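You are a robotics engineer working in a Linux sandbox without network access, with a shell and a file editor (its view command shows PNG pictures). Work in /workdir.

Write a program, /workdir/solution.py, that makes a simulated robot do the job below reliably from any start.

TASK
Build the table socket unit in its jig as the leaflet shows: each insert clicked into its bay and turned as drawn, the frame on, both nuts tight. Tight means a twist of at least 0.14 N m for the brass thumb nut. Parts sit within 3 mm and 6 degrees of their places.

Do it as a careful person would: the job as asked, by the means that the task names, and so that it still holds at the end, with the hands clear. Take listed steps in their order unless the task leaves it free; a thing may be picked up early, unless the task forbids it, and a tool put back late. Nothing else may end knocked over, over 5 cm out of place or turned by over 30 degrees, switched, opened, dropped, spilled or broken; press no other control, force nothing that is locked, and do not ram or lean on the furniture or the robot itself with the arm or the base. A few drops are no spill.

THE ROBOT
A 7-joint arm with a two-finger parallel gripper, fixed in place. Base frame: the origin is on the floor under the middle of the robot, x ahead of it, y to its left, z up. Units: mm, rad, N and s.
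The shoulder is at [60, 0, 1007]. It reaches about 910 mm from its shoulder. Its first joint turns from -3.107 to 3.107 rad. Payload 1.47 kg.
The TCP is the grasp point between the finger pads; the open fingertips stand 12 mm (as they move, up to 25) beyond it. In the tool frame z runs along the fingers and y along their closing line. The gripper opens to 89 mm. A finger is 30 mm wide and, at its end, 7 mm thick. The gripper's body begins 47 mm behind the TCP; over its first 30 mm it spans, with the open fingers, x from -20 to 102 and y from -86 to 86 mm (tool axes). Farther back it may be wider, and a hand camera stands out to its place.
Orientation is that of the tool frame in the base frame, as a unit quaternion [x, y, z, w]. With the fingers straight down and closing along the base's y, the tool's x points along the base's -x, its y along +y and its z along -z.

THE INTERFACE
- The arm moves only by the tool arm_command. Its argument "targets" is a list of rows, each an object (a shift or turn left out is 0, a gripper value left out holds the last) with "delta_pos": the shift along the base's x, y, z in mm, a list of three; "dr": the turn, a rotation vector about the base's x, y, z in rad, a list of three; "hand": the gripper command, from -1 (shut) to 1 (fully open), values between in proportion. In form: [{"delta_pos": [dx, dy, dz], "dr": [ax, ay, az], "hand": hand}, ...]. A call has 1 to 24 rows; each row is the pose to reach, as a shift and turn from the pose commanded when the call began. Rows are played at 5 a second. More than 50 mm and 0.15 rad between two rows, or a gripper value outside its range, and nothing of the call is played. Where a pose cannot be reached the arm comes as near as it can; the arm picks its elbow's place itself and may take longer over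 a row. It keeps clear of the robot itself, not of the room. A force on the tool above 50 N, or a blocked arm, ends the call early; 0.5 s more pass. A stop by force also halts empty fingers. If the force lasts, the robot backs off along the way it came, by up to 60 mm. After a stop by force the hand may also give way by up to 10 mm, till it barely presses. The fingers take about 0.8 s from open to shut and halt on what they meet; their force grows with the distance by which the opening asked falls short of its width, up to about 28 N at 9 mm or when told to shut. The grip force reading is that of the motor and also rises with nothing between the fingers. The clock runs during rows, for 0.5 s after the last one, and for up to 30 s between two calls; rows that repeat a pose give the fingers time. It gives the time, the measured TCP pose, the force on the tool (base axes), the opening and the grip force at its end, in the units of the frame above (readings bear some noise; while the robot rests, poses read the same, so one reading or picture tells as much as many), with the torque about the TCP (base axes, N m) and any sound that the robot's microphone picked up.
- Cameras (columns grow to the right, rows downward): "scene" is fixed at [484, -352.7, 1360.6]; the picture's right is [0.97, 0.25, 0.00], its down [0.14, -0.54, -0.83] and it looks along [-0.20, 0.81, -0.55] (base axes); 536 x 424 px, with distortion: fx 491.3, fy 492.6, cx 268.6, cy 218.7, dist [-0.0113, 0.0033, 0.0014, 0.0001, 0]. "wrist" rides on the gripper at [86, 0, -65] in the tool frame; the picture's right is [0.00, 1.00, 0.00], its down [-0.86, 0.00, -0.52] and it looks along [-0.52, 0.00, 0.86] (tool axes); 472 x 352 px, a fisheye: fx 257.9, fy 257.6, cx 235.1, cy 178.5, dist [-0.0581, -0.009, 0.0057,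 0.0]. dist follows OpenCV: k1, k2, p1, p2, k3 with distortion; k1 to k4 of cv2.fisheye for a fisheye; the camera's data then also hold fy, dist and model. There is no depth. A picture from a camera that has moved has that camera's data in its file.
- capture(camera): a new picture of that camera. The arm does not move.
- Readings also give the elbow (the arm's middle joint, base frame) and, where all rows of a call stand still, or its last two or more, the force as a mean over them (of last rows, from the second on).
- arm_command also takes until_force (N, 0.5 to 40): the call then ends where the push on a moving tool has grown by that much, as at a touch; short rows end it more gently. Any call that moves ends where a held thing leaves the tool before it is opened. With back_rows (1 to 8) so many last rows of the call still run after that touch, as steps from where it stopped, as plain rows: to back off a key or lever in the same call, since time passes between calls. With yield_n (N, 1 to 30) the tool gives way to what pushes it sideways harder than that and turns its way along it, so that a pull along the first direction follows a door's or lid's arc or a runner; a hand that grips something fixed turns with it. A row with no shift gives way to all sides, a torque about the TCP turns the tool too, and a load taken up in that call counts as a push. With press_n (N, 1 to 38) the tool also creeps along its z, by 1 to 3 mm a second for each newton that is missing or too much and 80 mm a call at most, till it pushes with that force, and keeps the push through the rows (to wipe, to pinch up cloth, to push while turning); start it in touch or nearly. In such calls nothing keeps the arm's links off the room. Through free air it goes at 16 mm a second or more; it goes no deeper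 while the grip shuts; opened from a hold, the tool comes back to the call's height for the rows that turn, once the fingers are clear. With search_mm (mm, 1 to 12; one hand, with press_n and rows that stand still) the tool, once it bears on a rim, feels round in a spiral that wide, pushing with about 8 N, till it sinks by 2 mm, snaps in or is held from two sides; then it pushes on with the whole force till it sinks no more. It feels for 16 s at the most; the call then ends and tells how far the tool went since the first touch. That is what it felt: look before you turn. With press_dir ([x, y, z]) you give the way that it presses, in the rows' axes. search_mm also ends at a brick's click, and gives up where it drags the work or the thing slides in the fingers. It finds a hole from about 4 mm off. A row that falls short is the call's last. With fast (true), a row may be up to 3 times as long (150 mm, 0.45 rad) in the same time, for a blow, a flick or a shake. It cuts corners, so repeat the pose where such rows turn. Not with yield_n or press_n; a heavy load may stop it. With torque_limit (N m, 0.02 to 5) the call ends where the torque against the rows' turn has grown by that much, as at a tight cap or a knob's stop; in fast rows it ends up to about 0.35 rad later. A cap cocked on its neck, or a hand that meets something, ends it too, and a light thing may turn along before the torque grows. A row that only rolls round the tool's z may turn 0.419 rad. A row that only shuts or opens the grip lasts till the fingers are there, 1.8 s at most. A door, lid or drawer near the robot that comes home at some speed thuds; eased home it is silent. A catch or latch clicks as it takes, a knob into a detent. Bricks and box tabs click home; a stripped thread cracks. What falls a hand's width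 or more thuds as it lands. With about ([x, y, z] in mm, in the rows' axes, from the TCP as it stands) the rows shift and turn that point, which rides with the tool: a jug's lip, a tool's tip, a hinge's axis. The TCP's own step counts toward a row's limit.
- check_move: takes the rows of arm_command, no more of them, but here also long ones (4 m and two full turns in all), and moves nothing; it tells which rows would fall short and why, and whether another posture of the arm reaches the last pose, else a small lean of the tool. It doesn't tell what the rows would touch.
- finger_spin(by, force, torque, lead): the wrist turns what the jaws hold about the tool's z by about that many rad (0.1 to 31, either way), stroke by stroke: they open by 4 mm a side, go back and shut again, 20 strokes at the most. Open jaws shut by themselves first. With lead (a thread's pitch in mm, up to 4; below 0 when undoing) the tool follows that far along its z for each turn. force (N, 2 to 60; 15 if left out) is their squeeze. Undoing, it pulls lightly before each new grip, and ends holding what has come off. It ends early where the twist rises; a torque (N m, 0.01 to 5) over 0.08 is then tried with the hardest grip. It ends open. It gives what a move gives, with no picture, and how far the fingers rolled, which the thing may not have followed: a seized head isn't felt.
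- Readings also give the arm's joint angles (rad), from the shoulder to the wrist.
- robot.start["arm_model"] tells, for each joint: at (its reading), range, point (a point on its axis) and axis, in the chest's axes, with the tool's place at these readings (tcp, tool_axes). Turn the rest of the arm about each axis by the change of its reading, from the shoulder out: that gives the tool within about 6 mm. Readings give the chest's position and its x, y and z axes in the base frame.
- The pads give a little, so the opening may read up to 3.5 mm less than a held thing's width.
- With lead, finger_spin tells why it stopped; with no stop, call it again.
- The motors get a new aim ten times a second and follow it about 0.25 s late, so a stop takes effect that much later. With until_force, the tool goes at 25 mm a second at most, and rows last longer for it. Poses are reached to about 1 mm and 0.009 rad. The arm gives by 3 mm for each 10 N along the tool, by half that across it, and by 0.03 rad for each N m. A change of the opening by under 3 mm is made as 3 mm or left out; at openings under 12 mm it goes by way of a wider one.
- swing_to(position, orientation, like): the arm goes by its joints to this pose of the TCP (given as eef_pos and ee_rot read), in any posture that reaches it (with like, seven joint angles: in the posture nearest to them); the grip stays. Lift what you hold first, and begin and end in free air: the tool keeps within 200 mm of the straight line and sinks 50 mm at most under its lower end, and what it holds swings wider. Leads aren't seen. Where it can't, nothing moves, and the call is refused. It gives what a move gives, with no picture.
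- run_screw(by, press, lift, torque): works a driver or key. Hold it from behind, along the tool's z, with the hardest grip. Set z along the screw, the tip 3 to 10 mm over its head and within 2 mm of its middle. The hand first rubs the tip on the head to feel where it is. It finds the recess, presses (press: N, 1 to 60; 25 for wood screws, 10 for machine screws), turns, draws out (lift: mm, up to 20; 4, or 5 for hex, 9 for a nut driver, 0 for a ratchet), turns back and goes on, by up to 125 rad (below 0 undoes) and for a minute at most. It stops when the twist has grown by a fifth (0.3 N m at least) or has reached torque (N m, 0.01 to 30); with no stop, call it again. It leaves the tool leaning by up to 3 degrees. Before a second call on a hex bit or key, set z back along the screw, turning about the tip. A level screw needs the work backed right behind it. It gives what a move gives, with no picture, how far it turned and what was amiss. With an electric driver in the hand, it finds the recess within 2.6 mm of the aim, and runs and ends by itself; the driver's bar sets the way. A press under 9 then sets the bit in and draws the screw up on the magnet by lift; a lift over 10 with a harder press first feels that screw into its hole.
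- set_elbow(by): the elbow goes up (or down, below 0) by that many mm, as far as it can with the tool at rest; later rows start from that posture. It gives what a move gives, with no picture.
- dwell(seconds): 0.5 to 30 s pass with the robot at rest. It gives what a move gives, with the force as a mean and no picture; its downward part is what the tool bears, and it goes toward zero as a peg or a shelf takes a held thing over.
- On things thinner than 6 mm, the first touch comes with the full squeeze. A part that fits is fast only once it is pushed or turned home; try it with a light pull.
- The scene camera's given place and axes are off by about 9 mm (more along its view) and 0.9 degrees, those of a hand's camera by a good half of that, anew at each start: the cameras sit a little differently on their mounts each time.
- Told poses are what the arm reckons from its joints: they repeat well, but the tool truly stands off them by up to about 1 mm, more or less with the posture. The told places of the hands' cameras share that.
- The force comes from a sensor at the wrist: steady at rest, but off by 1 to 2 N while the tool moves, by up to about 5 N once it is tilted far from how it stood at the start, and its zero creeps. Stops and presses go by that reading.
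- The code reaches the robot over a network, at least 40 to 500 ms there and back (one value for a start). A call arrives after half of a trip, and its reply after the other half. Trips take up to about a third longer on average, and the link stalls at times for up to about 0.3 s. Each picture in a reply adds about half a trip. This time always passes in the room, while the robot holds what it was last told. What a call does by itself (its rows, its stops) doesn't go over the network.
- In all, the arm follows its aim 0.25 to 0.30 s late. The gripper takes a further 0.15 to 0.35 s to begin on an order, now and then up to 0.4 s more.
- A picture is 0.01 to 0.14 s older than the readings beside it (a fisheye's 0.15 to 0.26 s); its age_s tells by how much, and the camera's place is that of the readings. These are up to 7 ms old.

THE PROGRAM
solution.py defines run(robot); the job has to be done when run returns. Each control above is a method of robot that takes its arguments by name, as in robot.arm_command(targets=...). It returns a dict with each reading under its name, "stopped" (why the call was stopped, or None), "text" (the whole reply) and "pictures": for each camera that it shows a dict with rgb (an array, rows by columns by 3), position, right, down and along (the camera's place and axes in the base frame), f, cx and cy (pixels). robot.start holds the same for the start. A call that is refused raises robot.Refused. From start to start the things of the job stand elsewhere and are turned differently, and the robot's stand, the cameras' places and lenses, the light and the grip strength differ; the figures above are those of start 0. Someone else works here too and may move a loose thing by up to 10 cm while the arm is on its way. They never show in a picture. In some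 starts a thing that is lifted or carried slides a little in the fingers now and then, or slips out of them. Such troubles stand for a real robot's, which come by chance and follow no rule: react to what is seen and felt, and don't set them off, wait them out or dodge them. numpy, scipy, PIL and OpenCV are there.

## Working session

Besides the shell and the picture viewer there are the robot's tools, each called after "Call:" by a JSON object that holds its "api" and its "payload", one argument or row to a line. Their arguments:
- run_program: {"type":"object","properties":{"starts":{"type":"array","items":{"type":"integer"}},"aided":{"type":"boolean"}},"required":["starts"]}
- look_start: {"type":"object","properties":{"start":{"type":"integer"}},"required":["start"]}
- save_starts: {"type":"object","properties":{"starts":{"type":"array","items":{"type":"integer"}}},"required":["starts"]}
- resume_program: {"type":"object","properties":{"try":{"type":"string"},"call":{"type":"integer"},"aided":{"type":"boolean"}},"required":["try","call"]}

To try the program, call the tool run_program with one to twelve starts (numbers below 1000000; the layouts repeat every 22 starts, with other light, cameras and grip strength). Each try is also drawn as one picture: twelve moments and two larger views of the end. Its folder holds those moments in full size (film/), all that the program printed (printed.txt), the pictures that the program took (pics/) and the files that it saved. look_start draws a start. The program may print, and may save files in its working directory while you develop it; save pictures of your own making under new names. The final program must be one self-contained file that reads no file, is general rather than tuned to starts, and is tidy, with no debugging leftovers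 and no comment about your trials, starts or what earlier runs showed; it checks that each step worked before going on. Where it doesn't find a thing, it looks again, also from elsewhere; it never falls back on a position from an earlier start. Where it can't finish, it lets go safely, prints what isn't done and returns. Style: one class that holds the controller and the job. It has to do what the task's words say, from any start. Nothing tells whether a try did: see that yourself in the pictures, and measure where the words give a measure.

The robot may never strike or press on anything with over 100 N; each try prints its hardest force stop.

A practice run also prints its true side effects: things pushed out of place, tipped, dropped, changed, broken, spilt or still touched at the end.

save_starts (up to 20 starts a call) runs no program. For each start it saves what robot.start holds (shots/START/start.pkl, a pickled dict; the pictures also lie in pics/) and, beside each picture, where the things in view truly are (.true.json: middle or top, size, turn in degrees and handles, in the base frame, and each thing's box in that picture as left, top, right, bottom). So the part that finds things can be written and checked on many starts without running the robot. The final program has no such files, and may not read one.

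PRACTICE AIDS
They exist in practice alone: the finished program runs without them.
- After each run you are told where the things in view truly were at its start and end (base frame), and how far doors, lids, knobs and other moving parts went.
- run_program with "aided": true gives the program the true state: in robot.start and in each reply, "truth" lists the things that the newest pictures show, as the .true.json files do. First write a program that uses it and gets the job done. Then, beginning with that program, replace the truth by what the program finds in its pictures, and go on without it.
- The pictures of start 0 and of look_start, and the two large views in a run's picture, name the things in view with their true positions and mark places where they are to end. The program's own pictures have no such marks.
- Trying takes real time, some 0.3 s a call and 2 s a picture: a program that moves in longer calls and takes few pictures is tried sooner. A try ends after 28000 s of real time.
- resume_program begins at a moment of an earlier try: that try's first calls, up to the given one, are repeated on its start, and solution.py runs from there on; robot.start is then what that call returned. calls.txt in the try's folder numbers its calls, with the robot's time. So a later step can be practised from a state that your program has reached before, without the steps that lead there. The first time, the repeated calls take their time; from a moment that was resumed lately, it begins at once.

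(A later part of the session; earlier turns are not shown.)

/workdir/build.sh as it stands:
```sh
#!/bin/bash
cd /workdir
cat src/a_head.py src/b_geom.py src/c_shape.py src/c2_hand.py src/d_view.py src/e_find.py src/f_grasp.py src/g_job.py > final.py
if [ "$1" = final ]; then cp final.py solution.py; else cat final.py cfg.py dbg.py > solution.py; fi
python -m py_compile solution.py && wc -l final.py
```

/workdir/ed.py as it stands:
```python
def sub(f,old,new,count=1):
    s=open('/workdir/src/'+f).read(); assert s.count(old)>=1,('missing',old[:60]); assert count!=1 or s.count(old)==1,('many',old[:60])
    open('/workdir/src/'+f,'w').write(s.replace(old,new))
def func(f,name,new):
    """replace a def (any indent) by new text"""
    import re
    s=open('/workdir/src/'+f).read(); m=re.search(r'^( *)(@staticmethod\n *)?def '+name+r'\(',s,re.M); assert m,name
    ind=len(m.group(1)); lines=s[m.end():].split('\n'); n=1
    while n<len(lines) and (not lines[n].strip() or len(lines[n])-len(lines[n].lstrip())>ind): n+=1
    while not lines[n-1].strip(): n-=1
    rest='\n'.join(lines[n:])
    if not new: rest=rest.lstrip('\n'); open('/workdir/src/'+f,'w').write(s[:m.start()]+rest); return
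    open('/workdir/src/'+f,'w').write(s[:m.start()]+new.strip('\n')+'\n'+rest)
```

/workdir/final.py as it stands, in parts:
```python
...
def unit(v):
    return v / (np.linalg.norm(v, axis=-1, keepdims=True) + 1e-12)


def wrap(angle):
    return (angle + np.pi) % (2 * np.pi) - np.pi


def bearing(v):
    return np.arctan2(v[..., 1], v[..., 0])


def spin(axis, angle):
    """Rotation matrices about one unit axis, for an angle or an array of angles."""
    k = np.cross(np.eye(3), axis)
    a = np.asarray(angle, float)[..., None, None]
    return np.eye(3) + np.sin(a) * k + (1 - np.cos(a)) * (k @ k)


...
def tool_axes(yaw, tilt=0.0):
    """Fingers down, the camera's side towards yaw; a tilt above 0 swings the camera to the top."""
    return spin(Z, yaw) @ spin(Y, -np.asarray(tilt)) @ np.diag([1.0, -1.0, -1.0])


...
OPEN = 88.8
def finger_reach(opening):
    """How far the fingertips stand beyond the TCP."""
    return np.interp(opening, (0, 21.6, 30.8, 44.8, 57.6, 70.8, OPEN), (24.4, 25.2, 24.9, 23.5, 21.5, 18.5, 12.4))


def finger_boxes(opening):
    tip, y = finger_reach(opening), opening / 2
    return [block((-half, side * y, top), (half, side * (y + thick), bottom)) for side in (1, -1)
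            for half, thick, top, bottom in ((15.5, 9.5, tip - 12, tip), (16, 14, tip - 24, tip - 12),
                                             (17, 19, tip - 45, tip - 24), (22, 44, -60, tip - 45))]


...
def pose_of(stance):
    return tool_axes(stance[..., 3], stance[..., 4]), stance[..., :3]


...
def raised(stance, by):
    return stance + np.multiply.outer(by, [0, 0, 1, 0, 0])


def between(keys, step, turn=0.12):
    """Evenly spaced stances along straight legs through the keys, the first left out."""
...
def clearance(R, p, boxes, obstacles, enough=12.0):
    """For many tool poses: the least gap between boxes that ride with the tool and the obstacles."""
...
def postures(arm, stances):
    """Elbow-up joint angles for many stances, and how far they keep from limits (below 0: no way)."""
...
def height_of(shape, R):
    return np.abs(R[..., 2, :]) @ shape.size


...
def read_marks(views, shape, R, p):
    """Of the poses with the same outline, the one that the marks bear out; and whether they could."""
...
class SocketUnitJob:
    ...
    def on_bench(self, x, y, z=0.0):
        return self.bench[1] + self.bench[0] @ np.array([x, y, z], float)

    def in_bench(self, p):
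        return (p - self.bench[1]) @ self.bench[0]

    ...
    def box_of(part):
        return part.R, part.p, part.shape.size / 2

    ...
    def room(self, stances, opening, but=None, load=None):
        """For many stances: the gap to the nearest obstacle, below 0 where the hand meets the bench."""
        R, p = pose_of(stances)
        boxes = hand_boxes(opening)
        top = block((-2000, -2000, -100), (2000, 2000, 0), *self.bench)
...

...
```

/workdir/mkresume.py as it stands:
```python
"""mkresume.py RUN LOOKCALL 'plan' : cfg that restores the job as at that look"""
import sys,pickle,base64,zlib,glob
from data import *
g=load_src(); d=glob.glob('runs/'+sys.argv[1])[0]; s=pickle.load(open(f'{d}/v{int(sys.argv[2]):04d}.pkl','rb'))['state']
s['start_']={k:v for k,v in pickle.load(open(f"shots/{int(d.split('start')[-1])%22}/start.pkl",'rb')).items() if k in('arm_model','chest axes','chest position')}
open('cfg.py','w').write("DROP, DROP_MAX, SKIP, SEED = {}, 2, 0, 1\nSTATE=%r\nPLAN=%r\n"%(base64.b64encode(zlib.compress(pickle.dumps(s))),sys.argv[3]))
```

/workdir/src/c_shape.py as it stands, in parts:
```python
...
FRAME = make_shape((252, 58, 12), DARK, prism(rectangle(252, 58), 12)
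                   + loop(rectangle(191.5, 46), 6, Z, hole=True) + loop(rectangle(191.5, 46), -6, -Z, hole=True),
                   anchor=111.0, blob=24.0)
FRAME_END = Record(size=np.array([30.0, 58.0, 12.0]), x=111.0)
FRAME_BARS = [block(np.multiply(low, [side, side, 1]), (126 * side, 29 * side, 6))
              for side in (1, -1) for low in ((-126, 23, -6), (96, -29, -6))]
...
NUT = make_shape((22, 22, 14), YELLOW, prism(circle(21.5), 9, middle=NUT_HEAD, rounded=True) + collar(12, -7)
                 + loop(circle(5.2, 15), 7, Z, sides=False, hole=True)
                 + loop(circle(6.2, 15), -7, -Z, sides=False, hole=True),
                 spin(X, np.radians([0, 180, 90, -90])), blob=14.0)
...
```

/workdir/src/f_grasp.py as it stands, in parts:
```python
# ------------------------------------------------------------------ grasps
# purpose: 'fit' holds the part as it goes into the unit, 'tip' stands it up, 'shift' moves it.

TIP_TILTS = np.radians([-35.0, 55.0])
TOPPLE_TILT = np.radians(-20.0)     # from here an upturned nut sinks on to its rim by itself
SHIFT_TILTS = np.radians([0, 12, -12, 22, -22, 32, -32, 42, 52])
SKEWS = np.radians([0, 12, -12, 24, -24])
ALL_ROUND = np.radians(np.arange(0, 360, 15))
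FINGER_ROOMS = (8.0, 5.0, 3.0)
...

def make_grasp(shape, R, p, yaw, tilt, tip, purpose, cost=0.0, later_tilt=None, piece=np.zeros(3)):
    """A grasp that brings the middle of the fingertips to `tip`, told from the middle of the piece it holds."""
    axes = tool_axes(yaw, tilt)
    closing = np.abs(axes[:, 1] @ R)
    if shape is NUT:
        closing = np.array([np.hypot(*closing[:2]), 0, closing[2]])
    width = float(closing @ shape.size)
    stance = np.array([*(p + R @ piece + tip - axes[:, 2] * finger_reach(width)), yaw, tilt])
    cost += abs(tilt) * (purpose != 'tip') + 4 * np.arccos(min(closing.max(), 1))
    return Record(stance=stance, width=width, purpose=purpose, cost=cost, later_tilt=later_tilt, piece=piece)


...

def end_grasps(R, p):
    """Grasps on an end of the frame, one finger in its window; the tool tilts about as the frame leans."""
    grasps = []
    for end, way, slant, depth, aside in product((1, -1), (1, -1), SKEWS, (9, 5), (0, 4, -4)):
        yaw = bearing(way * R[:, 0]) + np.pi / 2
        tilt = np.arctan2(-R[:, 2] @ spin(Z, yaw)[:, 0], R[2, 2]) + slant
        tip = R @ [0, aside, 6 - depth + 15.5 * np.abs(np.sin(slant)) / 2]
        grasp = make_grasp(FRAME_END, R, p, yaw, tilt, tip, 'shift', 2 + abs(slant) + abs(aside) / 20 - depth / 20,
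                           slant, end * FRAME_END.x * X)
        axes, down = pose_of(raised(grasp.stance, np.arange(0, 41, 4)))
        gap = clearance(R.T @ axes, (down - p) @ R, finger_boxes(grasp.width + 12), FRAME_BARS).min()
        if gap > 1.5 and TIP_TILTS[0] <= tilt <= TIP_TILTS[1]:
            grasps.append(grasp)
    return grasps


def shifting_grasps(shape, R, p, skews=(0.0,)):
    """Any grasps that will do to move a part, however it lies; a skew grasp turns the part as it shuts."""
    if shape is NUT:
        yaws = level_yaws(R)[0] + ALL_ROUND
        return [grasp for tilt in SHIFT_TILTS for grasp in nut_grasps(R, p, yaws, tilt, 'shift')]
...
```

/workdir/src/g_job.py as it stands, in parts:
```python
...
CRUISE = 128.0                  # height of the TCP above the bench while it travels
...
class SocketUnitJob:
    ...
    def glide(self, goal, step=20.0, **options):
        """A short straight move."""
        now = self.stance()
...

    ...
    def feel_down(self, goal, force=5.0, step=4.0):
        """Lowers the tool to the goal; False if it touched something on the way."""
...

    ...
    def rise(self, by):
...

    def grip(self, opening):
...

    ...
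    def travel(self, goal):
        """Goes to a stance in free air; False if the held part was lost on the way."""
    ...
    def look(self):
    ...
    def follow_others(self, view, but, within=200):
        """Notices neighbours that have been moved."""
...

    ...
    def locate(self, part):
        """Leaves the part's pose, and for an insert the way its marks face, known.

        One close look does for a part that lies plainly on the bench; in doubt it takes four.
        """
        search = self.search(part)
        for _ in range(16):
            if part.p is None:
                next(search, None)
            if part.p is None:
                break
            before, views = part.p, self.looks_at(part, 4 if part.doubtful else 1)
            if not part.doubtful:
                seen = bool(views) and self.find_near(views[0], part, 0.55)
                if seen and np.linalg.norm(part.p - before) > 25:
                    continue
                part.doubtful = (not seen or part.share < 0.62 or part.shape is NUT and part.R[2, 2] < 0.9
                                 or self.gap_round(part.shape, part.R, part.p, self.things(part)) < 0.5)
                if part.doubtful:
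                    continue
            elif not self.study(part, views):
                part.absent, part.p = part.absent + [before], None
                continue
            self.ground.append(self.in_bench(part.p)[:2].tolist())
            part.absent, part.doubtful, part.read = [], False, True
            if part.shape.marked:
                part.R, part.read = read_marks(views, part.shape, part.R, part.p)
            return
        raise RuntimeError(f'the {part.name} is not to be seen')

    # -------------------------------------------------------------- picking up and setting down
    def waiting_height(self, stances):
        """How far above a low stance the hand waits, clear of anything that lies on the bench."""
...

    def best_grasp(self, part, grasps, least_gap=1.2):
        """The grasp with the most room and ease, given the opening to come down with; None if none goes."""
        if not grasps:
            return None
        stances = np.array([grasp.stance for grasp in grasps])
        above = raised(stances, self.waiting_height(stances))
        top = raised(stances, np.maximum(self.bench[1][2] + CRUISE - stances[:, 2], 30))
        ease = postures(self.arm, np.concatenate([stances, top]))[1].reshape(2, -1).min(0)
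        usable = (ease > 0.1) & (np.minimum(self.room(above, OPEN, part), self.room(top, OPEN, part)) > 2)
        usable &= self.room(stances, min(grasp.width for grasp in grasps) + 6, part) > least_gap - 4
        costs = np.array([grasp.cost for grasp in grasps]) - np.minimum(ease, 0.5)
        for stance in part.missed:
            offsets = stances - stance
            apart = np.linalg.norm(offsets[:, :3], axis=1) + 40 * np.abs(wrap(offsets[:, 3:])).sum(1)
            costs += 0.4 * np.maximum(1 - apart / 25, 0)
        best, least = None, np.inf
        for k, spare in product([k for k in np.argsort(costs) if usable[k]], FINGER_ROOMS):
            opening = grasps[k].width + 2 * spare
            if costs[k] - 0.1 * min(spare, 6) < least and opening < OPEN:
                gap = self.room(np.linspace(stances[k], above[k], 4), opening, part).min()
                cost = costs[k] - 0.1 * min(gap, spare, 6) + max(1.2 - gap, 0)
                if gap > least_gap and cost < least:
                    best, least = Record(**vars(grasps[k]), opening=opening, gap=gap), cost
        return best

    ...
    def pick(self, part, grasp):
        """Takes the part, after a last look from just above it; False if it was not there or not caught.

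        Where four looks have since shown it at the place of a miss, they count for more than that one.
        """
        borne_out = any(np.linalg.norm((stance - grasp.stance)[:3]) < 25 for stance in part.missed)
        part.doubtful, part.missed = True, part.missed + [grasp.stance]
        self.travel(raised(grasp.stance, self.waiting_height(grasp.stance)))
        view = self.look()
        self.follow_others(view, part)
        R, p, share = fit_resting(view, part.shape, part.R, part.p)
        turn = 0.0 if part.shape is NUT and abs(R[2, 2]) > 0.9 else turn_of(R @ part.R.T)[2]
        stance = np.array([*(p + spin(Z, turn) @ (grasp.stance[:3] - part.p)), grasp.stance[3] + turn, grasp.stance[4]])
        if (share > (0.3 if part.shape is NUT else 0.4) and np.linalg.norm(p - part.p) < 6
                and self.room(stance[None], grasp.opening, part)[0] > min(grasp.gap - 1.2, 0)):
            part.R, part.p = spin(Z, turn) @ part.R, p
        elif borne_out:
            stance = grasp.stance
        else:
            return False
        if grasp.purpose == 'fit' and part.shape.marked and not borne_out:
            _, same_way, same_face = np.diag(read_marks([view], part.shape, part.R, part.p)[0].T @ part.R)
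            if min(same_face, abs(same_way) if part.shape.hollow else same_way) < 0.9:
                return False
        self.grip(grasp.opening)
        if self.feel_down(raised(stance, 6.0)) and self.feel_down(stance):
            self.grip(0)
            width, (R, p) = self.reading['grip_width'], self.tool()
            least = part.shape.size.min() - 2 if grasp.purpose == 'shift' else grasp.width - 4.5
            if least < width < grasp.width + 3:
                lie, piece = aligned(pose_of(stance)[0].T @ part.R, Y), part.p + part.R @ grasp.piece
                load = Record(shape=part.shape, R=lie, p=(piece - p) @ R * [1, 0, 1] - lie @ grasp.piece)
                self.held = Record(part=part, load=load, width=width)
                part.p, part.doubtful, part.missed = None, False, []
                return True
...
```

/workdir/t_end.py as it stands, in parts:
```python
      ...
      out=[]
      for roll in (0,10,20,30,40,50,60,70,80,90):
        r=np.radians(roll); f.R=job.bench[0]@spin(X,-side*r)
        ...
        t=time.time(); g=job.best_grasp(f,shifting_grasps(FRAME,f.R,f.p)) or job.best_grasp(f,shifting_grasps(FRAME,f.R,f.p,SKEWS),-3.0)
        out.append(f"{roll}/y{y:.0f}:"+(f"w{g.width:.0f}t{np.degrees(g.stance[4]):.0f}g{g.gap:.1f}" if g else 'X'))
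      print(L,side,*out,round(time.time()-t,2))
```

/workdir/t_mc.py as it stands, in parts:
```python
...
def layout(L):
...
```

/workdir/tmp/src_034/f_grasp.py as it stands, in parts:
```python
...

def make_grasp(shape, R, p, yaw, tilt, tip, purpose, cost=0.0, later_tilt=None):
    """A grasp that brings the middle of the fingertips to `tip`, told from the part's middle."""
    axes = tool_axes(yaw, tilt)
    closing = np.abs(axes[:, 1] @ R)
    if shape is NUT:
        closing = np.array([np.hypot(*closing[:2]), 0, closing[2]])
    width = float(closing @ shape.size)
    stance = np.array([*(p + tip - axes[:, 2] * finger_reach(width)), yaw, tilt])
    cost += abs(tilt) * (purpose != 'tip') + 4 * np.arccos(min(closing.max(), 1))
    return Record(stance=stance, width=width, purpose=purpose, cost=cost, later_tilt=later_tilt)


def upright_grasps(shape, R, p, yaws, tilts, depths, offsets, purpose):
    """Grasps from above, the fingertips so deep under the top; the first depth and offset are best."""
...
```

```bash
cd /workdir && grep -E "pick face|set_down|left the|thud|locate face|let_go" runs/035_start220/log.txt | cut -c1-200 | sed -E 's/^ +//'
```

```text
[3 t722] locate face -> None face [  36.1 -103.7    6. ] z[-0.  0.  1.] y[ 0.11  0.99 -0.  ] s0.95 T[  36.5 -103.5    5.4]t0
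[10 t740] pick face fit(53.0 -105.6 24.0|-6.5 0.0)o68 -> True at(52.4 -105.1 24.0|-6.4 -0.2) F[0.1, 0.3, 0.0] w58.1
[13 t751] let_go 88.80 -> None 
[27 t781] locate face -> None face [  7.5 -69.3   6. ] z[ 0. -0.  1.] y[-0. -1. -0.] s0.85 T[  7.6 -68.7   5.4]t0
[30 t801] locate face -> None face [  7.8 -68.7   6.1] z[-0.  0.  1.] y[-0. -1.  0.] s0.73 T[  7.6 -68.7   5.4]t0
[37 t816] pick face shift(-103.2 -68.4 28.0|89.8 -0.1)o46 -> True at(-103.9 -69.1 28.6|89.7 0.0) F[0.3, 0.5, -0.2] w29.9
[43 t828] let_go 45.90 -> None 
[45 t832] set_down 0.00 -> None at(-111.1 -120.3 72.8|89.7 0.3) F[0.1, 0.6, 0.0] w88.7
[48 t836] locate face -> None face [   0.1 -120.2    6.1] z[-0.  0.  1.] y[-0. -1.  0.] s0.95 T[  -0.4 -120.3    5.4]t0
[55 t854] pick face fit(-16.9 -120.1 24.1|180.0 0.0)o74 -> True at(-17.2 -120.4 24.5|179.8 0.1) F[-0.1, -0.1, 1.0] w58.1
[57 t858] let_go 88.80 -> None 
[71 t890] locate face -> None face [  8.9 -70.3   6. ] z[-0. -0.  1.] y[-0.01 -1.   -0.  ] s0.82 T[  9.1 -70.2   5.4]t0
[75 t911] locate face -> None face [  9.3 -69.9   6. ] z[-0.  0.  1.] y[ 0.01  1.   -0.  ] s0.77 T[  9.1 -70.2   5.4]t0
[82 t927] pick face shift(-101.7 -68.7 27.9|89.4 -0.0)o46 -> True at(-102.4 -67.3 28.3|89.3 -0.1) F[0.6, 0.6, -0.2] w29.9
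[88 t939] let_go 45.90 -> None 
[90 t943] set_down 0.00 -> None at(-110.9 -117.6 72.2|89.3 0.1) F[0.5, 0.7, -0.1] w88.7
[93 t947] locate face -> None face [   0.4 -120.     5.9] z[-0.  0.  1.] y[ 0.01  1.   -0.  ] s0.95 T[   0.3 -119.6    5.4]t0
[100 t964] pick face fit(-16.6 -119.8 24.0|179.4 0.0)o74 -> True at(-16.3 -119.7 24.7|179.5 0.3) F[-0.1, -0.2, 1.5] w58.1
[102 t969] let_go 88.80 -> None 
[116 t1000] locate face -> None face [ 11.4 -58.5   8.1] z[-0.   -0.09  1.  ] y[-0.    1.    0.09] s0.57 T[ 11.9 -58.9  13.4]t17
[154 t1126] locate face -> None face [ 11.5 -59.2  13.7] z[-0.   -0.27  0.96] y[ 0.01 -0.96 -0.27] s0.73 T[ 11.9 -58.9  13.4]t17
[161 t1157] pick face shift(-99.5 -61.0 36.9|90.3 3.5)o46 -> True at(-99.9 -61.5 37.3|90.7 3.3) F[0.0, -0.2, 0.2] w29.9
[167 t1169] let_go 45.90 -> None 
[169 t1172] set_down -0.21 -> None at(-151.1 -116.1 69.8|90.6 -12.3) F[0.4, 0.2, 0.1] w88.7
[172 t1176] locate face -> None face [ -39.8 -119.4    6. ] z[-0.    0.01  1.  ] y[ 0.01 -1.    0.01] s0.98 T[ -40.  -118.7    5.4]t0
[179 t1195] pick face fit(-56.8 -119.6 23.8|-179.4 0.0)o74 -> True at(-56.7 -120.0 24.0|-179.4 0.0) F[0.7, 0.4, 0.1] w58.1
[181 t1200] let_go 88.80 -> None 
[195 t1231] locate face -> None face [ 10.2 -60.2  13.5] z[ 0.   -0.28  0.96] y[0.   0.96 0.28] s0.84 T[  9.8 -59.6  13.4]t17
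[211 t1284] locate face -> None face [ 10.2 -60.2  13. ] z[ 0.   -0.28  0.96] y[0.   0.96 0.28] s0.79 T[  9.8 -59.6  13.4]t17
[218 t1315] pick face shift(-100.8 -61.5 36.6|89.9 4.1)o46 -> True at(-101.9 -61.5 37.6|90.3 4.4) F[0.0, 0.3, 2.1] w29.9
[224 t1327] let_go 45.90 -> None 
[226 t1330] set_down -0.21 -> None at(-151.2 -114.8 70.9|90.0 -11.9) F[0.5, 0.5, -0.2] w88.7
[229 t1335] locate face -> None face [ -40.3 -119.2    5.9] z[-0.  0.  1.] y[-0.  1. -0.] s0.91 T[ -40.7 -119.4    5.4]t0
[236 t1353] pick face fit(-57.3 -119.2 24.0|-179.8 0.0)o74 -> True at(-56.9 -119.8 24.4|-179.8 0.0) F[0.1, 0.5, 0.2] w58.1
[239 t1358] let_go 88.80 -> None 
[253 t1390] locate face -> None face [  9.8 -68.7   7.8] z[-0.   -0.08  1.  ] y[ 0.01 -1.   -0.08] s0.88 T[  9.8 -68.    7.4]t5
[269 t1443] locate face -> None face [  9.7 -68.6   7.6] z[ 0.   -0.08  1.  ] y[ 0.01 -1.   -0.08] s0.89 T[  9.8 -68.    7.4]t5
[276 t1474] pick face shift(-101.3 -71.7 29.4|90.7 4.5)o46 -> True at(-102.0 -72.2 29.0|90.9 4.9) F[0.4, 0.8, 0.3] w29.9
[282 t1486] let_go 45.90 -> None 
[284 t1490] set_down 0.00 -> None at(-112.0 -121.7 71.4|90.9 0.1) F[0.6, 0.7, 0.0] w88.7
[287 t1494] locate face -> None face [  -0.5 -118.9    6. ] z[-0.  0.  1.] y[ 0.02 -1.    0.  ] s0.89 T[  -0.4 -118.9    5.4]t0
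[294 t1512] pick face fit(-17.5 -119.2 24.0|-179.0 0.0)o74 -> True at(-17.6 -118.9 24.5|-179.1 -0.2) F[0.4, 0.7, 0.0] w58.1
[296 t1516] let_go 88.80 -> None 
[311 t1546] locate face -> None face [ 16.6 -45.6  26.1] z[-0.   -0.78  0.63] y[ 0.   -0.63 -0.78] s0.79 T[ 16.2 -44.7  26.4]t52
[328 t1594] locate face -> None face [ 16.4 -45.4  25.1] z[ 0.   -0.78  0.62] y[ 0.   -0.62 -0.78] s0.72 T[ 16.2 -44.7  26.4]t52
```

View /workdir/runs/035_start220/film.png

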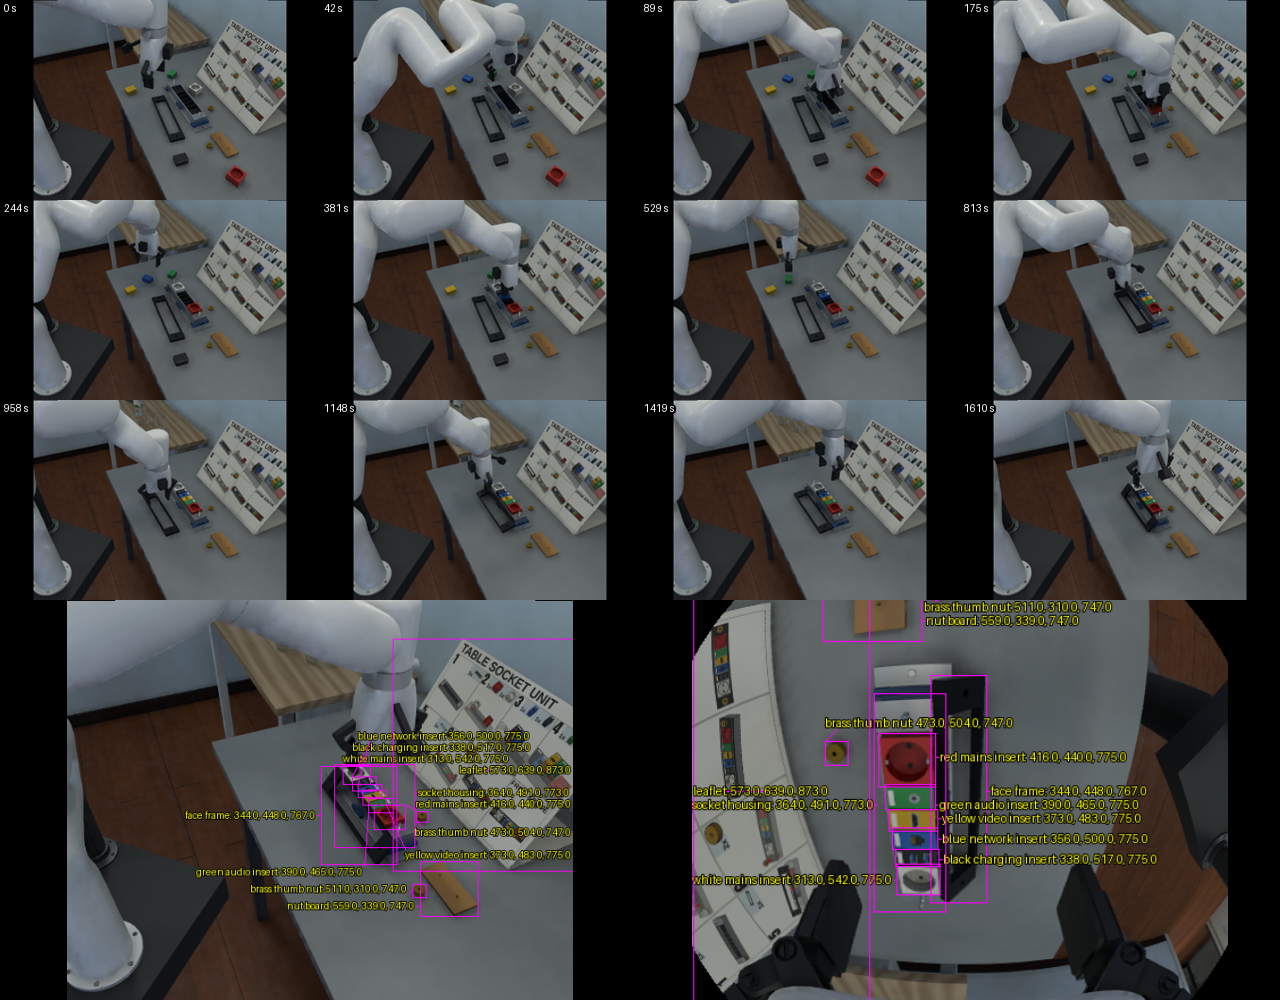

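```bash
cd /workdir && python - <<'E'
from ed import *
func('f_grasp.py','make_grasp','''
def make_grasp(shape, R, p, yaw, tilt, tip, purpose, cost=0.0, later_tilt=None):
    """A grasp that brings the middle of the fingertips to `tip`, told from the part's middle."""
    axes = tool_axes(yaw, tilt)
    closing = np.abs(axes[:, 1] @ R)
    if shape is NUT:
        closing = np.array([np.hypot(*closing[:2]), 0, closing[2]])
    width = float(closing @ shape.size)
    stance = np.array([*(p + tip - axes[:, 2] * finger_reach(width)), yaw, tilt])
    cost += abs(tilt) * (purpose != 'tip') + 4 * np.arccos(min(closing.max(), 1))
    return Record(stance=stance, width=width, purpose=purpose, cost=cost, later_tilt=later_tilt,
                  piece=np.zeros(3), lead=np.zeros(5))
''')
sub('f_grasp.py',"""'shift' moves it.
""","""'shift' moves it.
# piece: the middle of what the fingers close on, in the part.  lead: how far aside the hand comes down.
""")
func('f_grasp.py','end_grasps','''
def end_grasps(R, p):
    """Grasps on an end of the frame, one finger in its window; the tool tilts about as the frame leans."""
    grasps = []
    for piece, way, slant, depth, aside in product((FRAME_END.at, -FRAME_END.at), (1, -1), END_SLANTS, (9, 5), (0, 3, -3)):
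        yaw = bearing(way * R[:, 0]) + np.pi / 2
        ahead = spin(Z, yaw)[:, 0]
        tilt = np.arctan2(-R[:, 2] @ ahead, R[2, 2]) + slant
        if not TIP_TILTS[0] <= tilt <= TIP_TILTS[1]:
            continue
        grasp = make_grasp(FRAME_END, R, p + R @ piece, yaw, tilt, R @ [0, aside, 6 - depth + 10 * abs(slant)],
                           'shift', 2 + abs(slant) + (abs(aside) - depth) / 20, slant)
        for lead in (0, 10, 20):
            grasp.piece, grasp.lead[:3] = piece, -lead * np.sign(tilt) * ahead
            axes, way_in = pose_of(between([*raised(grasp.stance + grasp.lead, [40, 6]), grasp.stance], 4.0))
            if clearance(R.T @ axes, (way_in - p) @ R, finger_boxes(grasp.width + 12), FRAME_BARS).min() > 2:
                grasps.append(grasp)
                break
    return grasps
''')
sub('f_grasp.py',"""ALL_ROUND =""","""END_SLANTS = np.radians([0, 18, -18, 33, -33])
ALL_ROUND =""")
sub('c_shape.py',"x=111.0)\nFRAME_BARS","at=111.0 * X)\nFRAME_BARS")
sub('g_job.py',"""        above = raised(stances, self.waiting_height(stances))
        top = raised(stances, np.maximum(self.bench[1][2] + CRUISE - stances[:, 2], 30))
""","""        entries = stances + [grasp.lead for grasp in grasps]
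        above = raised(entries, self.waiting_height(stances))
        top = raised(entries, np.maximum(self.bench[1][2] + CRUISE - stances[:, 2], 30))
""")
sub('g_job.py',"""        self.travel(raised(grasp.stance, self.waiting_height(grasp.stance)))
        view = self.look()
        self.follow_others(view, part)""","""        self.travel(raised(grasp.stance + grasp.lead, self.waiting_height(grasp.stance)))
        view = self.look()
        self.follow_others(view, part)""")
sub('g_job.py',"""        if self.feel_down(raised(stance, 6.0)) and self.feel_down(stance):
            self.grip(0)""","""        if self.feel_down(raised(stance + grasp.lead, 6.0)) and self.feel_down(stance):
            self.grip(0)""")
sub('g_job.py',"""            self.grip(grasp.opening)
        self.rise(45)""","""            self.grip(grasp.opening)
        self.glide(raised(self.stance() + grasp.lead, 6.0))
        self.rise(40)""")
sub('g_job.py',"""            if part.shape.marked:
                part.R, part.read = read_marks(views, part.shape, part.R, part.p)
""","""            if part.shape.marked:
                part.R, part.read = read_marks(views, part.shape, part.R, part.p)
            elif part.shape is FRAME and part.R[2, 2] < -0.5:
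                part.R = part.R @ spin(X, np.pi)
""")
E
./build.sh; sed -i 's/g{g.gap:.1f}/g{g.gap:.1f}l{np.linalg.norm(g.lead):.0f}/; s/(0,10,20,30,40,50,60,70,80,90)/(0,17,30,40,52,60,70,80,85,90)/' t_end.py; python t_end.py
```

```text
1694 final.py
3 -1 0/y67:w30t0g12.0l0 17/y64:w30t-1g12.0l0 30/y56:w30t-3g8.7l0 40/y54:w30t7g7.9l0 52/y46:X 60/y42:X 70/y40:X 80/y40:X 85/y42:X 90/y44:X 0.18
3 1 0/y67:w30t0g12.0l0 17/y64:w30t1g12.0l0 30/y56:w30t-12g6.2l0 40/y54:w30t-7g7.9l0 52/y46:w30t-19g4.4l10 60/y42:X 70/y40:X 80/y40:X 85/y42:X 90/y44:X 0.17
0 -1 0/y67:w30t0g12.0l0 17/y64:w30t-1g12.0l0 30/y56:w30t-12g6.2l0 40/y54:w30t7g7.9l0 52/y46:w30t34g5.7l10 60/y42:w30t-27g6.3l10 70/y40:w30t37g6.5l10 80/y40:X 85/y42:X 90/y44:X 0.22
0 1 0/y67:w30t0g12.0l0 17/y64:w30t1g12.0l0 30/y56:w30t-12g6.2l0 40/y54:w30t-7g7.9l0 52/y46:X 60/y42:X 70/y40:X 80/y40:X 85/y42:X 90/y44:X 0.15
7 -1 0/y67:w30t0g12.0l0 17/y64:w30t1g12.0l0 30/y56:w30t-12g6.2l0 40/y54:w30t-7g7.9l0 52/y46:w30t-34g5.7l10 60/y42:w30t-27g6.3l10 70/y40:w30t37g6.5l10 80/y40:X 85/y42:X 90/y44:X 0.19
7 1 0/y67:w30t0g12.0l0 17/y64:w30t1g12.0l0 30/y56:w30t-12g6.2l0 40/y54:w30t-7g7.9l0 52/y46:w30t-19g1.8l0 60/y42:X 70/y40:X 80/y40:X 85/y42:X 90/y44:X 0.15
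12 -1 0/y67:w30t0g12.0l0 17/y64:w30t-1g12.0l0 30/y56:w30t12g6.2l0 40/y54:w30t7g7.9l0 52/y46:w30t34g5.7l10 60/y42:w30t27g6.3l10 70/y40:w30t37g6.5l10 80/y40:X 85/y42:X 90/y44:X 0.15
12 1 0/y67:w30t0g12.0l0 17/y64:w30t1g12.0l0 30/y56:w30t-12g6.2l0 40/y54:w30t-7g7.9l0 52/y46:w30t-19g6.1l10 60/y42:X 70/y40:X 80/y40:X 85/y42:X 90/y44:X 0.19
```

```bash
cd /workdir && cat > t_end2.py <<'E'
from t_mc import *
import collections
for L in (3,0):
    job=layout(L)
    for q in job.inserts: q.placed=True; q.R=job.bench[0]; q.p=job.on_bench(job.sense*q.x,0,35)
    f=job.frame; side=-1
    print([ (q.name,job.in_bench(q.p).round()) for q in job.nuts+[job.board]], np.linalg.norm((job.bench[1]-job.arm.points[0])[:2]))
    for roll in (52,70,80,90):
        r=np.radians(roll); f.R=job.bench[0]@spin(X,-side*r)
        for y in np.arange(100,20,-1.):
            f.p=job.on_bench(5,side*y,height_of(FRAME,f.R)/2)
            if clearance(f.R[None],f.p[None],FRAME_BARS,job.fixtures+[job.box_of(q) for q in job.inserts])[0]<0.3: break
        G=end_grasps(f.R,f.p); print(L,roll,len(G))
        if not G: continue
        S=np.array([g.stance for g in G]); E=S+[g.lead for g in G]; top=raised(E,job.bench[1][2]+CRUISE-S[:,2])
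        J,e=postures(job.arm,S); e2=postures(job.arm,top)[1]; r1=job.room(S,42,f); r2=job.room(raised(E,job.waiting_height(S)),OPEN,f)
        seen=set()
        for k,g in enumerate(G):
            key=(g.piece[0],round(S[k,3],1),round(S[k,4],1))
            if key in seen: continue
            seen.add(key); print('  ',g.piece[0],np.degrees([wrap(S[k,3]-bearing(job.bench[0][:,0])),S[k,4]]).round(),'ease',e[k].round(2),e2[k].round(2),'room',r1[k].round(1),r2[k].round(1),J[k])
print(job.arm.limits)
E
python t_end2.py
```

```text
[('left thumb nut', array([271.,  -5.,   7.])), ('right thumb nut', array([ 9., 88.,  7.])), ('nut board', array([242., -22.,   4.]))] 512.2321441111076
3 52 44
   111.0 [90. 52.] ease -1.17 -0.81 room 6.5 12.0 [ 0.42  0.58  0.    2.73 -0.33 -1.07 -0.07]
   111.0 [90. 34.] ease -0.56 -0.08 room 5.4 12.0 [ 0.69  0.24  0.    2.36  2.36  0.08 -2.44]
   111.0 [90. 19.] ease -0.01 0.23 room 6.9 12.0 [ 0.66  0.19  0.    2.53  0.48  0.09 -0.6 ]
   111.0 [-90. -34.] ease -0.56 -0.08 room 5.4 12.0 [0.69 0.24 0.   2.36 2.36 0.08 0.7 ]
   111.0 [-90. -19.] ease -0.01 0.23 room 6.9 12.0 [0.66 0.19 0.   2.53 0.48 0.09 2.54]
   -111.0 [90. 52.] ease -0.77 -0.54 room 6.5 12.0 [ 1.16  0.25  0.    2.52 -2.57  0.57  2.89]
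   -111.0 [90. 34.] ease -0.27 0.02 room 5.4 12.0 [ 1.01  0.25  0.    2.37 -2.07  0.14  2.25]
   -111.0 [90. 19.] ease 0.05 0.26 room 6.9 12.0 [ 1.04  0.22  0.    2.47 -0.58  0.15  0.81]
   -111.0 [-90. -34.] ease -0.27 0.02 room 5.4 12.0 [ 1.01  0.25  0.    2.37 -2.07  0.14 -0.89]
   -111.0 [-90. -19.] ease 0.05 0.26 room 6.9 12.0 [ 1.04  0.22  0.    2.47 -0.58  0.15 -2.33]
3 70 16
   111.0 [90. 52.] ease -1.15 -0.81 room 4.4 12.0 [ 0.42  0.56  0.    2.73 -0.33 -1.05 -0.06]
   111.0 [90. 37.] ease -0.71 -0.08 room 3.4 12.0 [ 0.66  0.24  0.    2.37  2.51  0.14 -2.62]
   -111.0 [90. 52.] ease -0.77 -0.54 room 4.4 12.0 [ 1.16  0.24  0.    2.51 -2.57  0.55  2.87]
   -111.0 [90. 37.] ease -0.43 0.02 room 3.4 12.0 [ 1.03  0.25  0.    2.37 -2.23  0.18  2.43]
3 80 6
   111.0 [90. 47.] ease -0.99 -0.68 room 5.0 12.0 [ 0.43  0.48  0.    2.74 -0.34 -0.89 -0.03]
   -111.0 [90. 47.] ease -0.71 -0.39 room 5.0 12.0 [ 1.12  0.24  0.    2.46 -2.51  0.42  2.79]
3 90 0
[('left thumb nut', array([232., -25.,   7.])), ('right thumb nut', array([68., 85.,  7.])), ('nut board', array([245.,  29.,   4.]))] 578.1272415754545
0 52 44
   111.0 [90. 52.] ease -1.08 -0.83 room 6.5 12.0 [ 0.85  0.6   0.    2.62  0.06 -0.98  0.01]
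   111.0 [90. 34.] ease -0.46 -0.18 room 5.4 12.0 [ 0.85  0.34  0.    2.57  0.1  -0.36 -0.04]
   111.0 [90. 19.] ease 0.02 0.24 room 6.9 12.0 [ 0.81  0.29  0.    2.4  -0.07  0.12  0.09]
   111.0 [-90. -34.] ease -0.46 -0.18 room 5.4 12.0 [ 0.85  0.34  0.    2.57  0.1  -0.36 -3.18]
   111.0 [-90. -19.] ease 0.01 -0.03 room 6.9 12.0 [ 0.81  0.29  0.    2.4  -0.07  0.12 -3.05]
   -111.0 [90. 52.] ease -0.43 -0.18 room 6.5 12.0 [ 1.31  0.43  0.    2.21 -2.23  0.53  2.65]
   -111.0 [90. 34.] ease 0.12 0.17 room 5.4 12.0 [ 1.19  0.42  0.    2.15 -1.52  0.22  1.87]
   -111.0 [90. 19.] ease 0.21 0.38 room 6.9 12.0 [ 1.23  0.42  0.    2.14 -0.48  0.31  0.88]
   -111.0 [-90. -34.] ease 0.12 0.17 room 5.4 12.0 [ 1.19  0.42  0.    2.15 -1.52  0.22 -1.28]
   -111.0 [-90. -19.] ease 0.21 0.38 room 6.9 12.0 [ 1.23  0.42  0.    2.14 -0.48  0.31 -2.26]
0 70 16
   111.0 [90. 52.] ease -1.06 -0.82 room 4.4 12.0 [ 0.85  0.58  0.    2.62  0.06 -0.96  0.  ]
   111.0 [90. 37.] ease -0.56 -0.31 room 3.4 12.0 [ 0.85  0.37  0.    2.58  0.08 -0.46 -0.03]
   -111.0 [90. 52.] ease -0.42 -0.18 room 4.4 12.0 [ 1.31  0.43  0.    2.21 -2.22  0.52  2.63]
   -111.0 [90. 37.] ease 0.1 0.17 room 3.4 12.0 [ 1.2   0.43  0.    2.14 -1.7   0.25  2.04]
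0 80 6
   111.0 [90. 47.] ease -0.91 -0.66 room 5.0 12.0 [ 0.85  0.5   0.    2.62  0.06 -0.81 -0.  ]
   -111.0 [90. 47.] ease -0.31 -0.0 room 5.0 12.0 [ 1.27  0.43  0.    2.18 -2.11  0.41  2.5 ]
0 90 0
[[-3.05  3.05]
 [-2.02  2.06]
 [-3.05  3.05]
 [-0.05  3.16]
 [-3.05  3.05]
 [-1.66  3.11]
 [-3.05  3.05]]
```

```bash
cd /workdir && python - <<'E'
from ed import *
func('f_grasp.py','end_grasps','''
def end_grasps(R, p):
    """Grasps on an end of the frame, however it leans: one finger, or a corner of it, in the window."""
    grasps, yaws = [], bearing(R[:, 0]) + np.radians([90, -90])
    for face, side, yaw, tilt in product((R, R @ spin(X, np.pi)), (1, -1), yaws, SHIFT_TILTS[:5]):
        ahead = spin(Z, yaw)[:, 0]
        slant = tilt + np.arctan2(face[:, 2] @ ahead, face[2, 2])
        later, piece = np.clip(slant, *TIP_TILTS), side * FRAME_END.at
        for aside, depth in product(range(-20, 21, 4), (9, 6)) if abs(slant - later) < 0.45 else ():
            grasp = make_grasp(FRAME_END, R, p + R @ piece, yaw, tilt,
                               face @ [0, aside, 6 - depth + 15.5 * abs(np.sin(slant))], 'shift', 0, later)
            for lead in (0, 12):
                grasp.piece, grasp.lead[:3] = piece, lead * unit(face[:, 2] * [1, 1, 0])
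                axes, way = pose_of(between([*raised(grasp.stance + grasp.lead, [48, 6]), grasp.stance], 6.0))
                gap = clearance(R.T @ axes, (way - p) @ R, finger_boxes(grasp.width + 12), FRAME_BARS).min()
                if gap > 2:
                    grasp.cost += 3 + abs(slant) + 2 * abs(slant - later) - (gap + depth) / 15
                    grasps.append(grasp)
                    break
    return grasps
''')
sub('f_grasp.py',"""END_SLANTS = np.radians([0, 18, -18, 33, -33])
""","")
E
./build.sh; sed -i 's/l{np.linalg.norm(g.lead):.0f}/l{np.linalg.norm(g.lead):.0f}L{np.degrees(g.later_tilt or 0):.0f}/' t_end.py; python t_end.py
```

```text
1694 final.py
3 -1 0/y67:w30t0g12.0l0L0 17/y64:w30t0g12.0l0L-17 30/y56:w30t0g11.3l0L-30 40/y54:w30t0g12.0l0L-35 52/y46:w30t0g12.0l0L52 60/y42:w30t-12g7.6l0L48 70/y40:w30t-12g6.5l0L55 80/y40:w30t-12g7.1l12L55 85/y42:w30t-12g8.3l12L55 90/y44:X 0.48
3 1 0/y67:w30t0g12.0l0L0 17/y64:w30t0g12.0l0L17 30/y56:w30t0g12.0l0L30 40/y54:w30t0g12.0l0L40 52/y46:w30t0g12.0l0L52 60/y42:w30t-12g7.3l0L48 70/y40:w30t-12g6.0l0L55 80/y40:w30t-12g6.7l12L55 85/y42:w30t-12g4.8l12L55 90/y44:X 0.61
0 -1 0/y67:w30t0g12.0l0L0 17/y64:w30t0g12.0l0L-17 30/y56:w30t0g12.0l0L-30 40/y54:w30t0g12.0l0L40 52/y46:w30t0g12.0l0L52 60/y42:w30t-12g7.6l0L48 70/y40:w30t-22g7.2l12L48 80/y40:w30t-22g4.7l12L55 85/y42:w30t-22g5.7l12L55 90/y44:w30t-22g6.6l12L55 0.23
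0 1 0/y67:w30t0g12.0l0L0 17/y64:w30t0g12.0l0L17 30/y56:w30t0g12.0l0L30 40/y54:w30t0g8.5l0L40 52/y46:w30t0g7.2l0L52 60/y42:w30t-12g7.6l0L48 70/y40:w30t-12g6.5l0L55 80/y40:w30t-12g7.1l12L55 85/y42:w30t-12g7.5l12L55 90/y44:X 0.51
7 -1 0/y67:w30t0g12.0l0L0 17/y64:w30t0g12.0l0L-17 30/y56:w30t0g12.0l0L30 40/y54:w30t0g12.0l0L40 52/y46:w30t0g10.1l0L52 60/y42:w30t-12g7.6l0L48 70/y40:w30t-22g7.2l12L48 80/y40:w30t-22g4.7l12L55 85/y42:w30t-22g5.7l12L55 90/y44:w30t-22g6.6l12L55 0.26
7 1 0/y67:w30t0g12.0l0L0 17/y64:w30t0g12.0l0L17 30/y56:w30t0g12.0l0L30 40/y54:w30t0g12.0l0L40 52/y46:w30t0g12.0l0L52 60/y42:w30t-12g7.5l0L48 70/y40:w30t-12g6.2l0L55 80/y40:w30t-12g6.8l12L55 85/y42:w30t-12g5.0l12L55 90/y44:X 0.5
12 -1 0/y67:w30t0g12.0l0L0 17/y64:w30t0g12.0l0L-17 30/y56:w30t0g12.0l0L-30 40/y54:w30t0g12.0l0L40 52/y46:w30t0g12.0l0L52 60/y42:w30t-12g7.6l0L48 70/y40:w30t-22g7.2l12L48 80/y40:w30t-22g4.7l12L55 85/y42:w30t-22g5.7l12L55 90/y44:w30t-22g6.6l12L55 0.26
12 1 0/y67:w30t0g12.0l0L0 17/y64:w30t0g12.0l0L17 30/y56:w30t0g12.0l0L30 40/y54:w30t0g12.0l0L40 52/y46:w30t0g12.0l0L52 60/y42:w30t-12g7.6l0L48 70/y40:w30t-12g6.5l0L55 80/y40:w30t-12g7.1l12L55 85/y42:w30t-12g7.7l12L55 90/y44:X 0.6
```

```bash
cd /workdir && python - <<'E'
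from ed import *
sub('f_grasp.py',"abs(slant - later) < 0.45","abs(slant - later) < 0.65")
E
python mkresume.py 033_start220 351 "DROPS=[(-40,10),(-40,0),(-33,0),(-30,5),(-35,-8),(-26,0),(-20,-10),(-38,25),(-12,0)]
$(cat tmp/plan_fd.txt)" && ./build.sh && python t_end.py | cut -c150-
```

```text
1694 final.py
40:w30t-12g6.5l0L55 80/y40:w30t-12g7.1l12L55 85/y42:w30t-12g8.3l12L55 90/y44:X 0.87
30t-12g6.0l0L55 80/y40:w30t-12g6.7l12L55 85/y42:w30t-12g4.8l12L55 90/y44:X 0.93
0:w30t-22g7.2l12L48 80/y40:w30t-22g4.7l12L55 85/y42:w30t-22g5.7l12L55 90/y44:w30t-22g6.6l12L55 0.36
t-12g6.5l0L55 80/y40:w30t-12g7.1l12L55 85/y42:w30t-12g7.5l12L55 90/y44:X 1.03
:w30t-22g7.2l12L48 80/y40:w30t-22g4.7l12L55 85/y42:w30t-22g5.7l12L55 90/y44:w30t-22g6.6l12L55 0.5
30t-12g6.2l0L55 80/y40:w30t-12g6.8l12L55 85/y42:w30t-12g5.0l12L55 90/y44:X 0.76
40:w30t-22g7.2l12L48 80/y40:w30t-22g4.7l12L55 85/y42:w30t-22g5.7l12L55 90/y44:w30t-22g6.6l12L55 0.36
w30t-12g6.5l0L55 80/y40:w30t-12g7.1l12L55 85/y42:w30t-12g7.7l12L55 90/y44:X 0.76
```

Call:
{"api": "resume_program", "payload": {
  "try": "033_start220",
  "call": 351,
  "aided": true
}}

```text
start 220: the program ran to its end; ended at 2024 s after 500 calls; force stops 0; side effects: none; picture: runs/036_start220/film.png
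truly, at the start (base frame, mm): face frame middle [317.0, 392.0, 746.0], turned -51.0 degrees; white mains insert middle [381.0, 590.0, 756.0], turned -27.0 degrees; black charging insert middle [433.0, 212.0, 751.0], turned 129.0 degrees; blue network insert middle [145.0, 591.0, 751.0], turned 77.0 degrees; yellow video insert middle [107.0, 484.0, 751.0], turned 145.0 degrees; green audio insert middle [243.0, 669.0, 751.0], turned -10.0 degrees; red mains insert middle [618.0, 213.0, 756.0], turned 65.0 degrees; brass thumb nut middle [473.0, 504.0, 747.0], turned 134.0 degrees; brass thumb nut middle [511.0, 310.0, 747.0], turned -140.0 degrees; socket housing middle [364.0, 491.0, 773.0], turned -45.0 degrees; nut board middle [559.0, 339.0, 747.0], turned -45.0 degrees; leaflet middle [573.0, 639.0, 873.0], turned -44.0 degrees
truly, at the end (base frame, mm): face frame middle [364.0, 491.0, 785.0], turned 135.0 degrees; white mains insert middle [313.0, 542.0, 775.0], turned -45.0 degrees; black charging insert middle [338.0, 517.0, 775.0], turned -45.0 degrees; blue network insert middle [355.0, 500.0, 775.0], turned -45.0 degrees; yellow video insert middle [373.0, 482.0, 775.0], turned -45.0 degrees; green audio insert middle [390.0, 465.0, 775.0], turned -45.0 degrees; red mains insert middle [415.0, 440.0, 775.0], turned -45.0 degrees; brass thumb nut middle [473.0, 504.0, 747.0], turned 134.0 degrees; brass thumb nut middle [511.0, 310.0, 747.0], turned -140.0 degrees; socket housing middle [364.0, 491.0, 773.0], turned -45.0 degrees; nut board middle [559.0, 339.0, 747.0], turned -45.0 degrees; leaflet middle [573.0, 639.0, 873.0], turned -44.0 degrees
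drop -40 10 face [  6.6 -52.9  29. ] z[-0.05 -1.   -0.  ] y[ 0.  0. -1.] s0.72  T[  7.  -52.5  28.4]t90
drop -40 0 face [ 13.7 -96.    6. ] z[-0.  0.  1.] y[ 0.07 -1.    0.  ] s0.95  T[ 13.2 -95.6   5.4]t180
drop -33 0 face [  8.3 -95.    6. ] z[0. 0. 1.] y[-0.08 -1.    0.  ] s0.92  T[  8.2 -94.9   5.4]t0
drop -30 5 face [ 14.2 -52.6  23.3] z[-0.   -0.69  0.73] y[-0.   -0.73 -0.69] s0.76  T[ 14.8 -51.8  23.4]t44
drop -35 -8 face [ -2.  -97.7   6. ] z[0. 0. 1.] y[-0.09 -1.    0.  ] s0.92  T[ -2.4 -97.    5.4]t180
drop -26 0 face [  7.3 -87.9   6. ] z[-0.  0.  1.] y[ 0.02 -1.    0.  ] s0.92  T[  7.6 -87.1   5.4]t0
drop -20 -10 face [  0.2 -91.5   6. ] z[0. 0. 1.] y[-0.02 -1.    0.  ] s0.92  T[ -0.2 -90.6   5.4]t180
drop -38 25 face [ 23.  -79.1   6. ] z[-0. -0.  1.] y[ 0.11 -0.99 -0.  ] s0.90  T[ 23.2 -78.7   8.4]t177
drop -12 0 face [  9.  -95.9   6. ] z[-0.  0.  1.] y[ 0.04 -1.    0.  ] s0.91  T[  8.9 -95.6   5.4]t0
face frame: fitted
```

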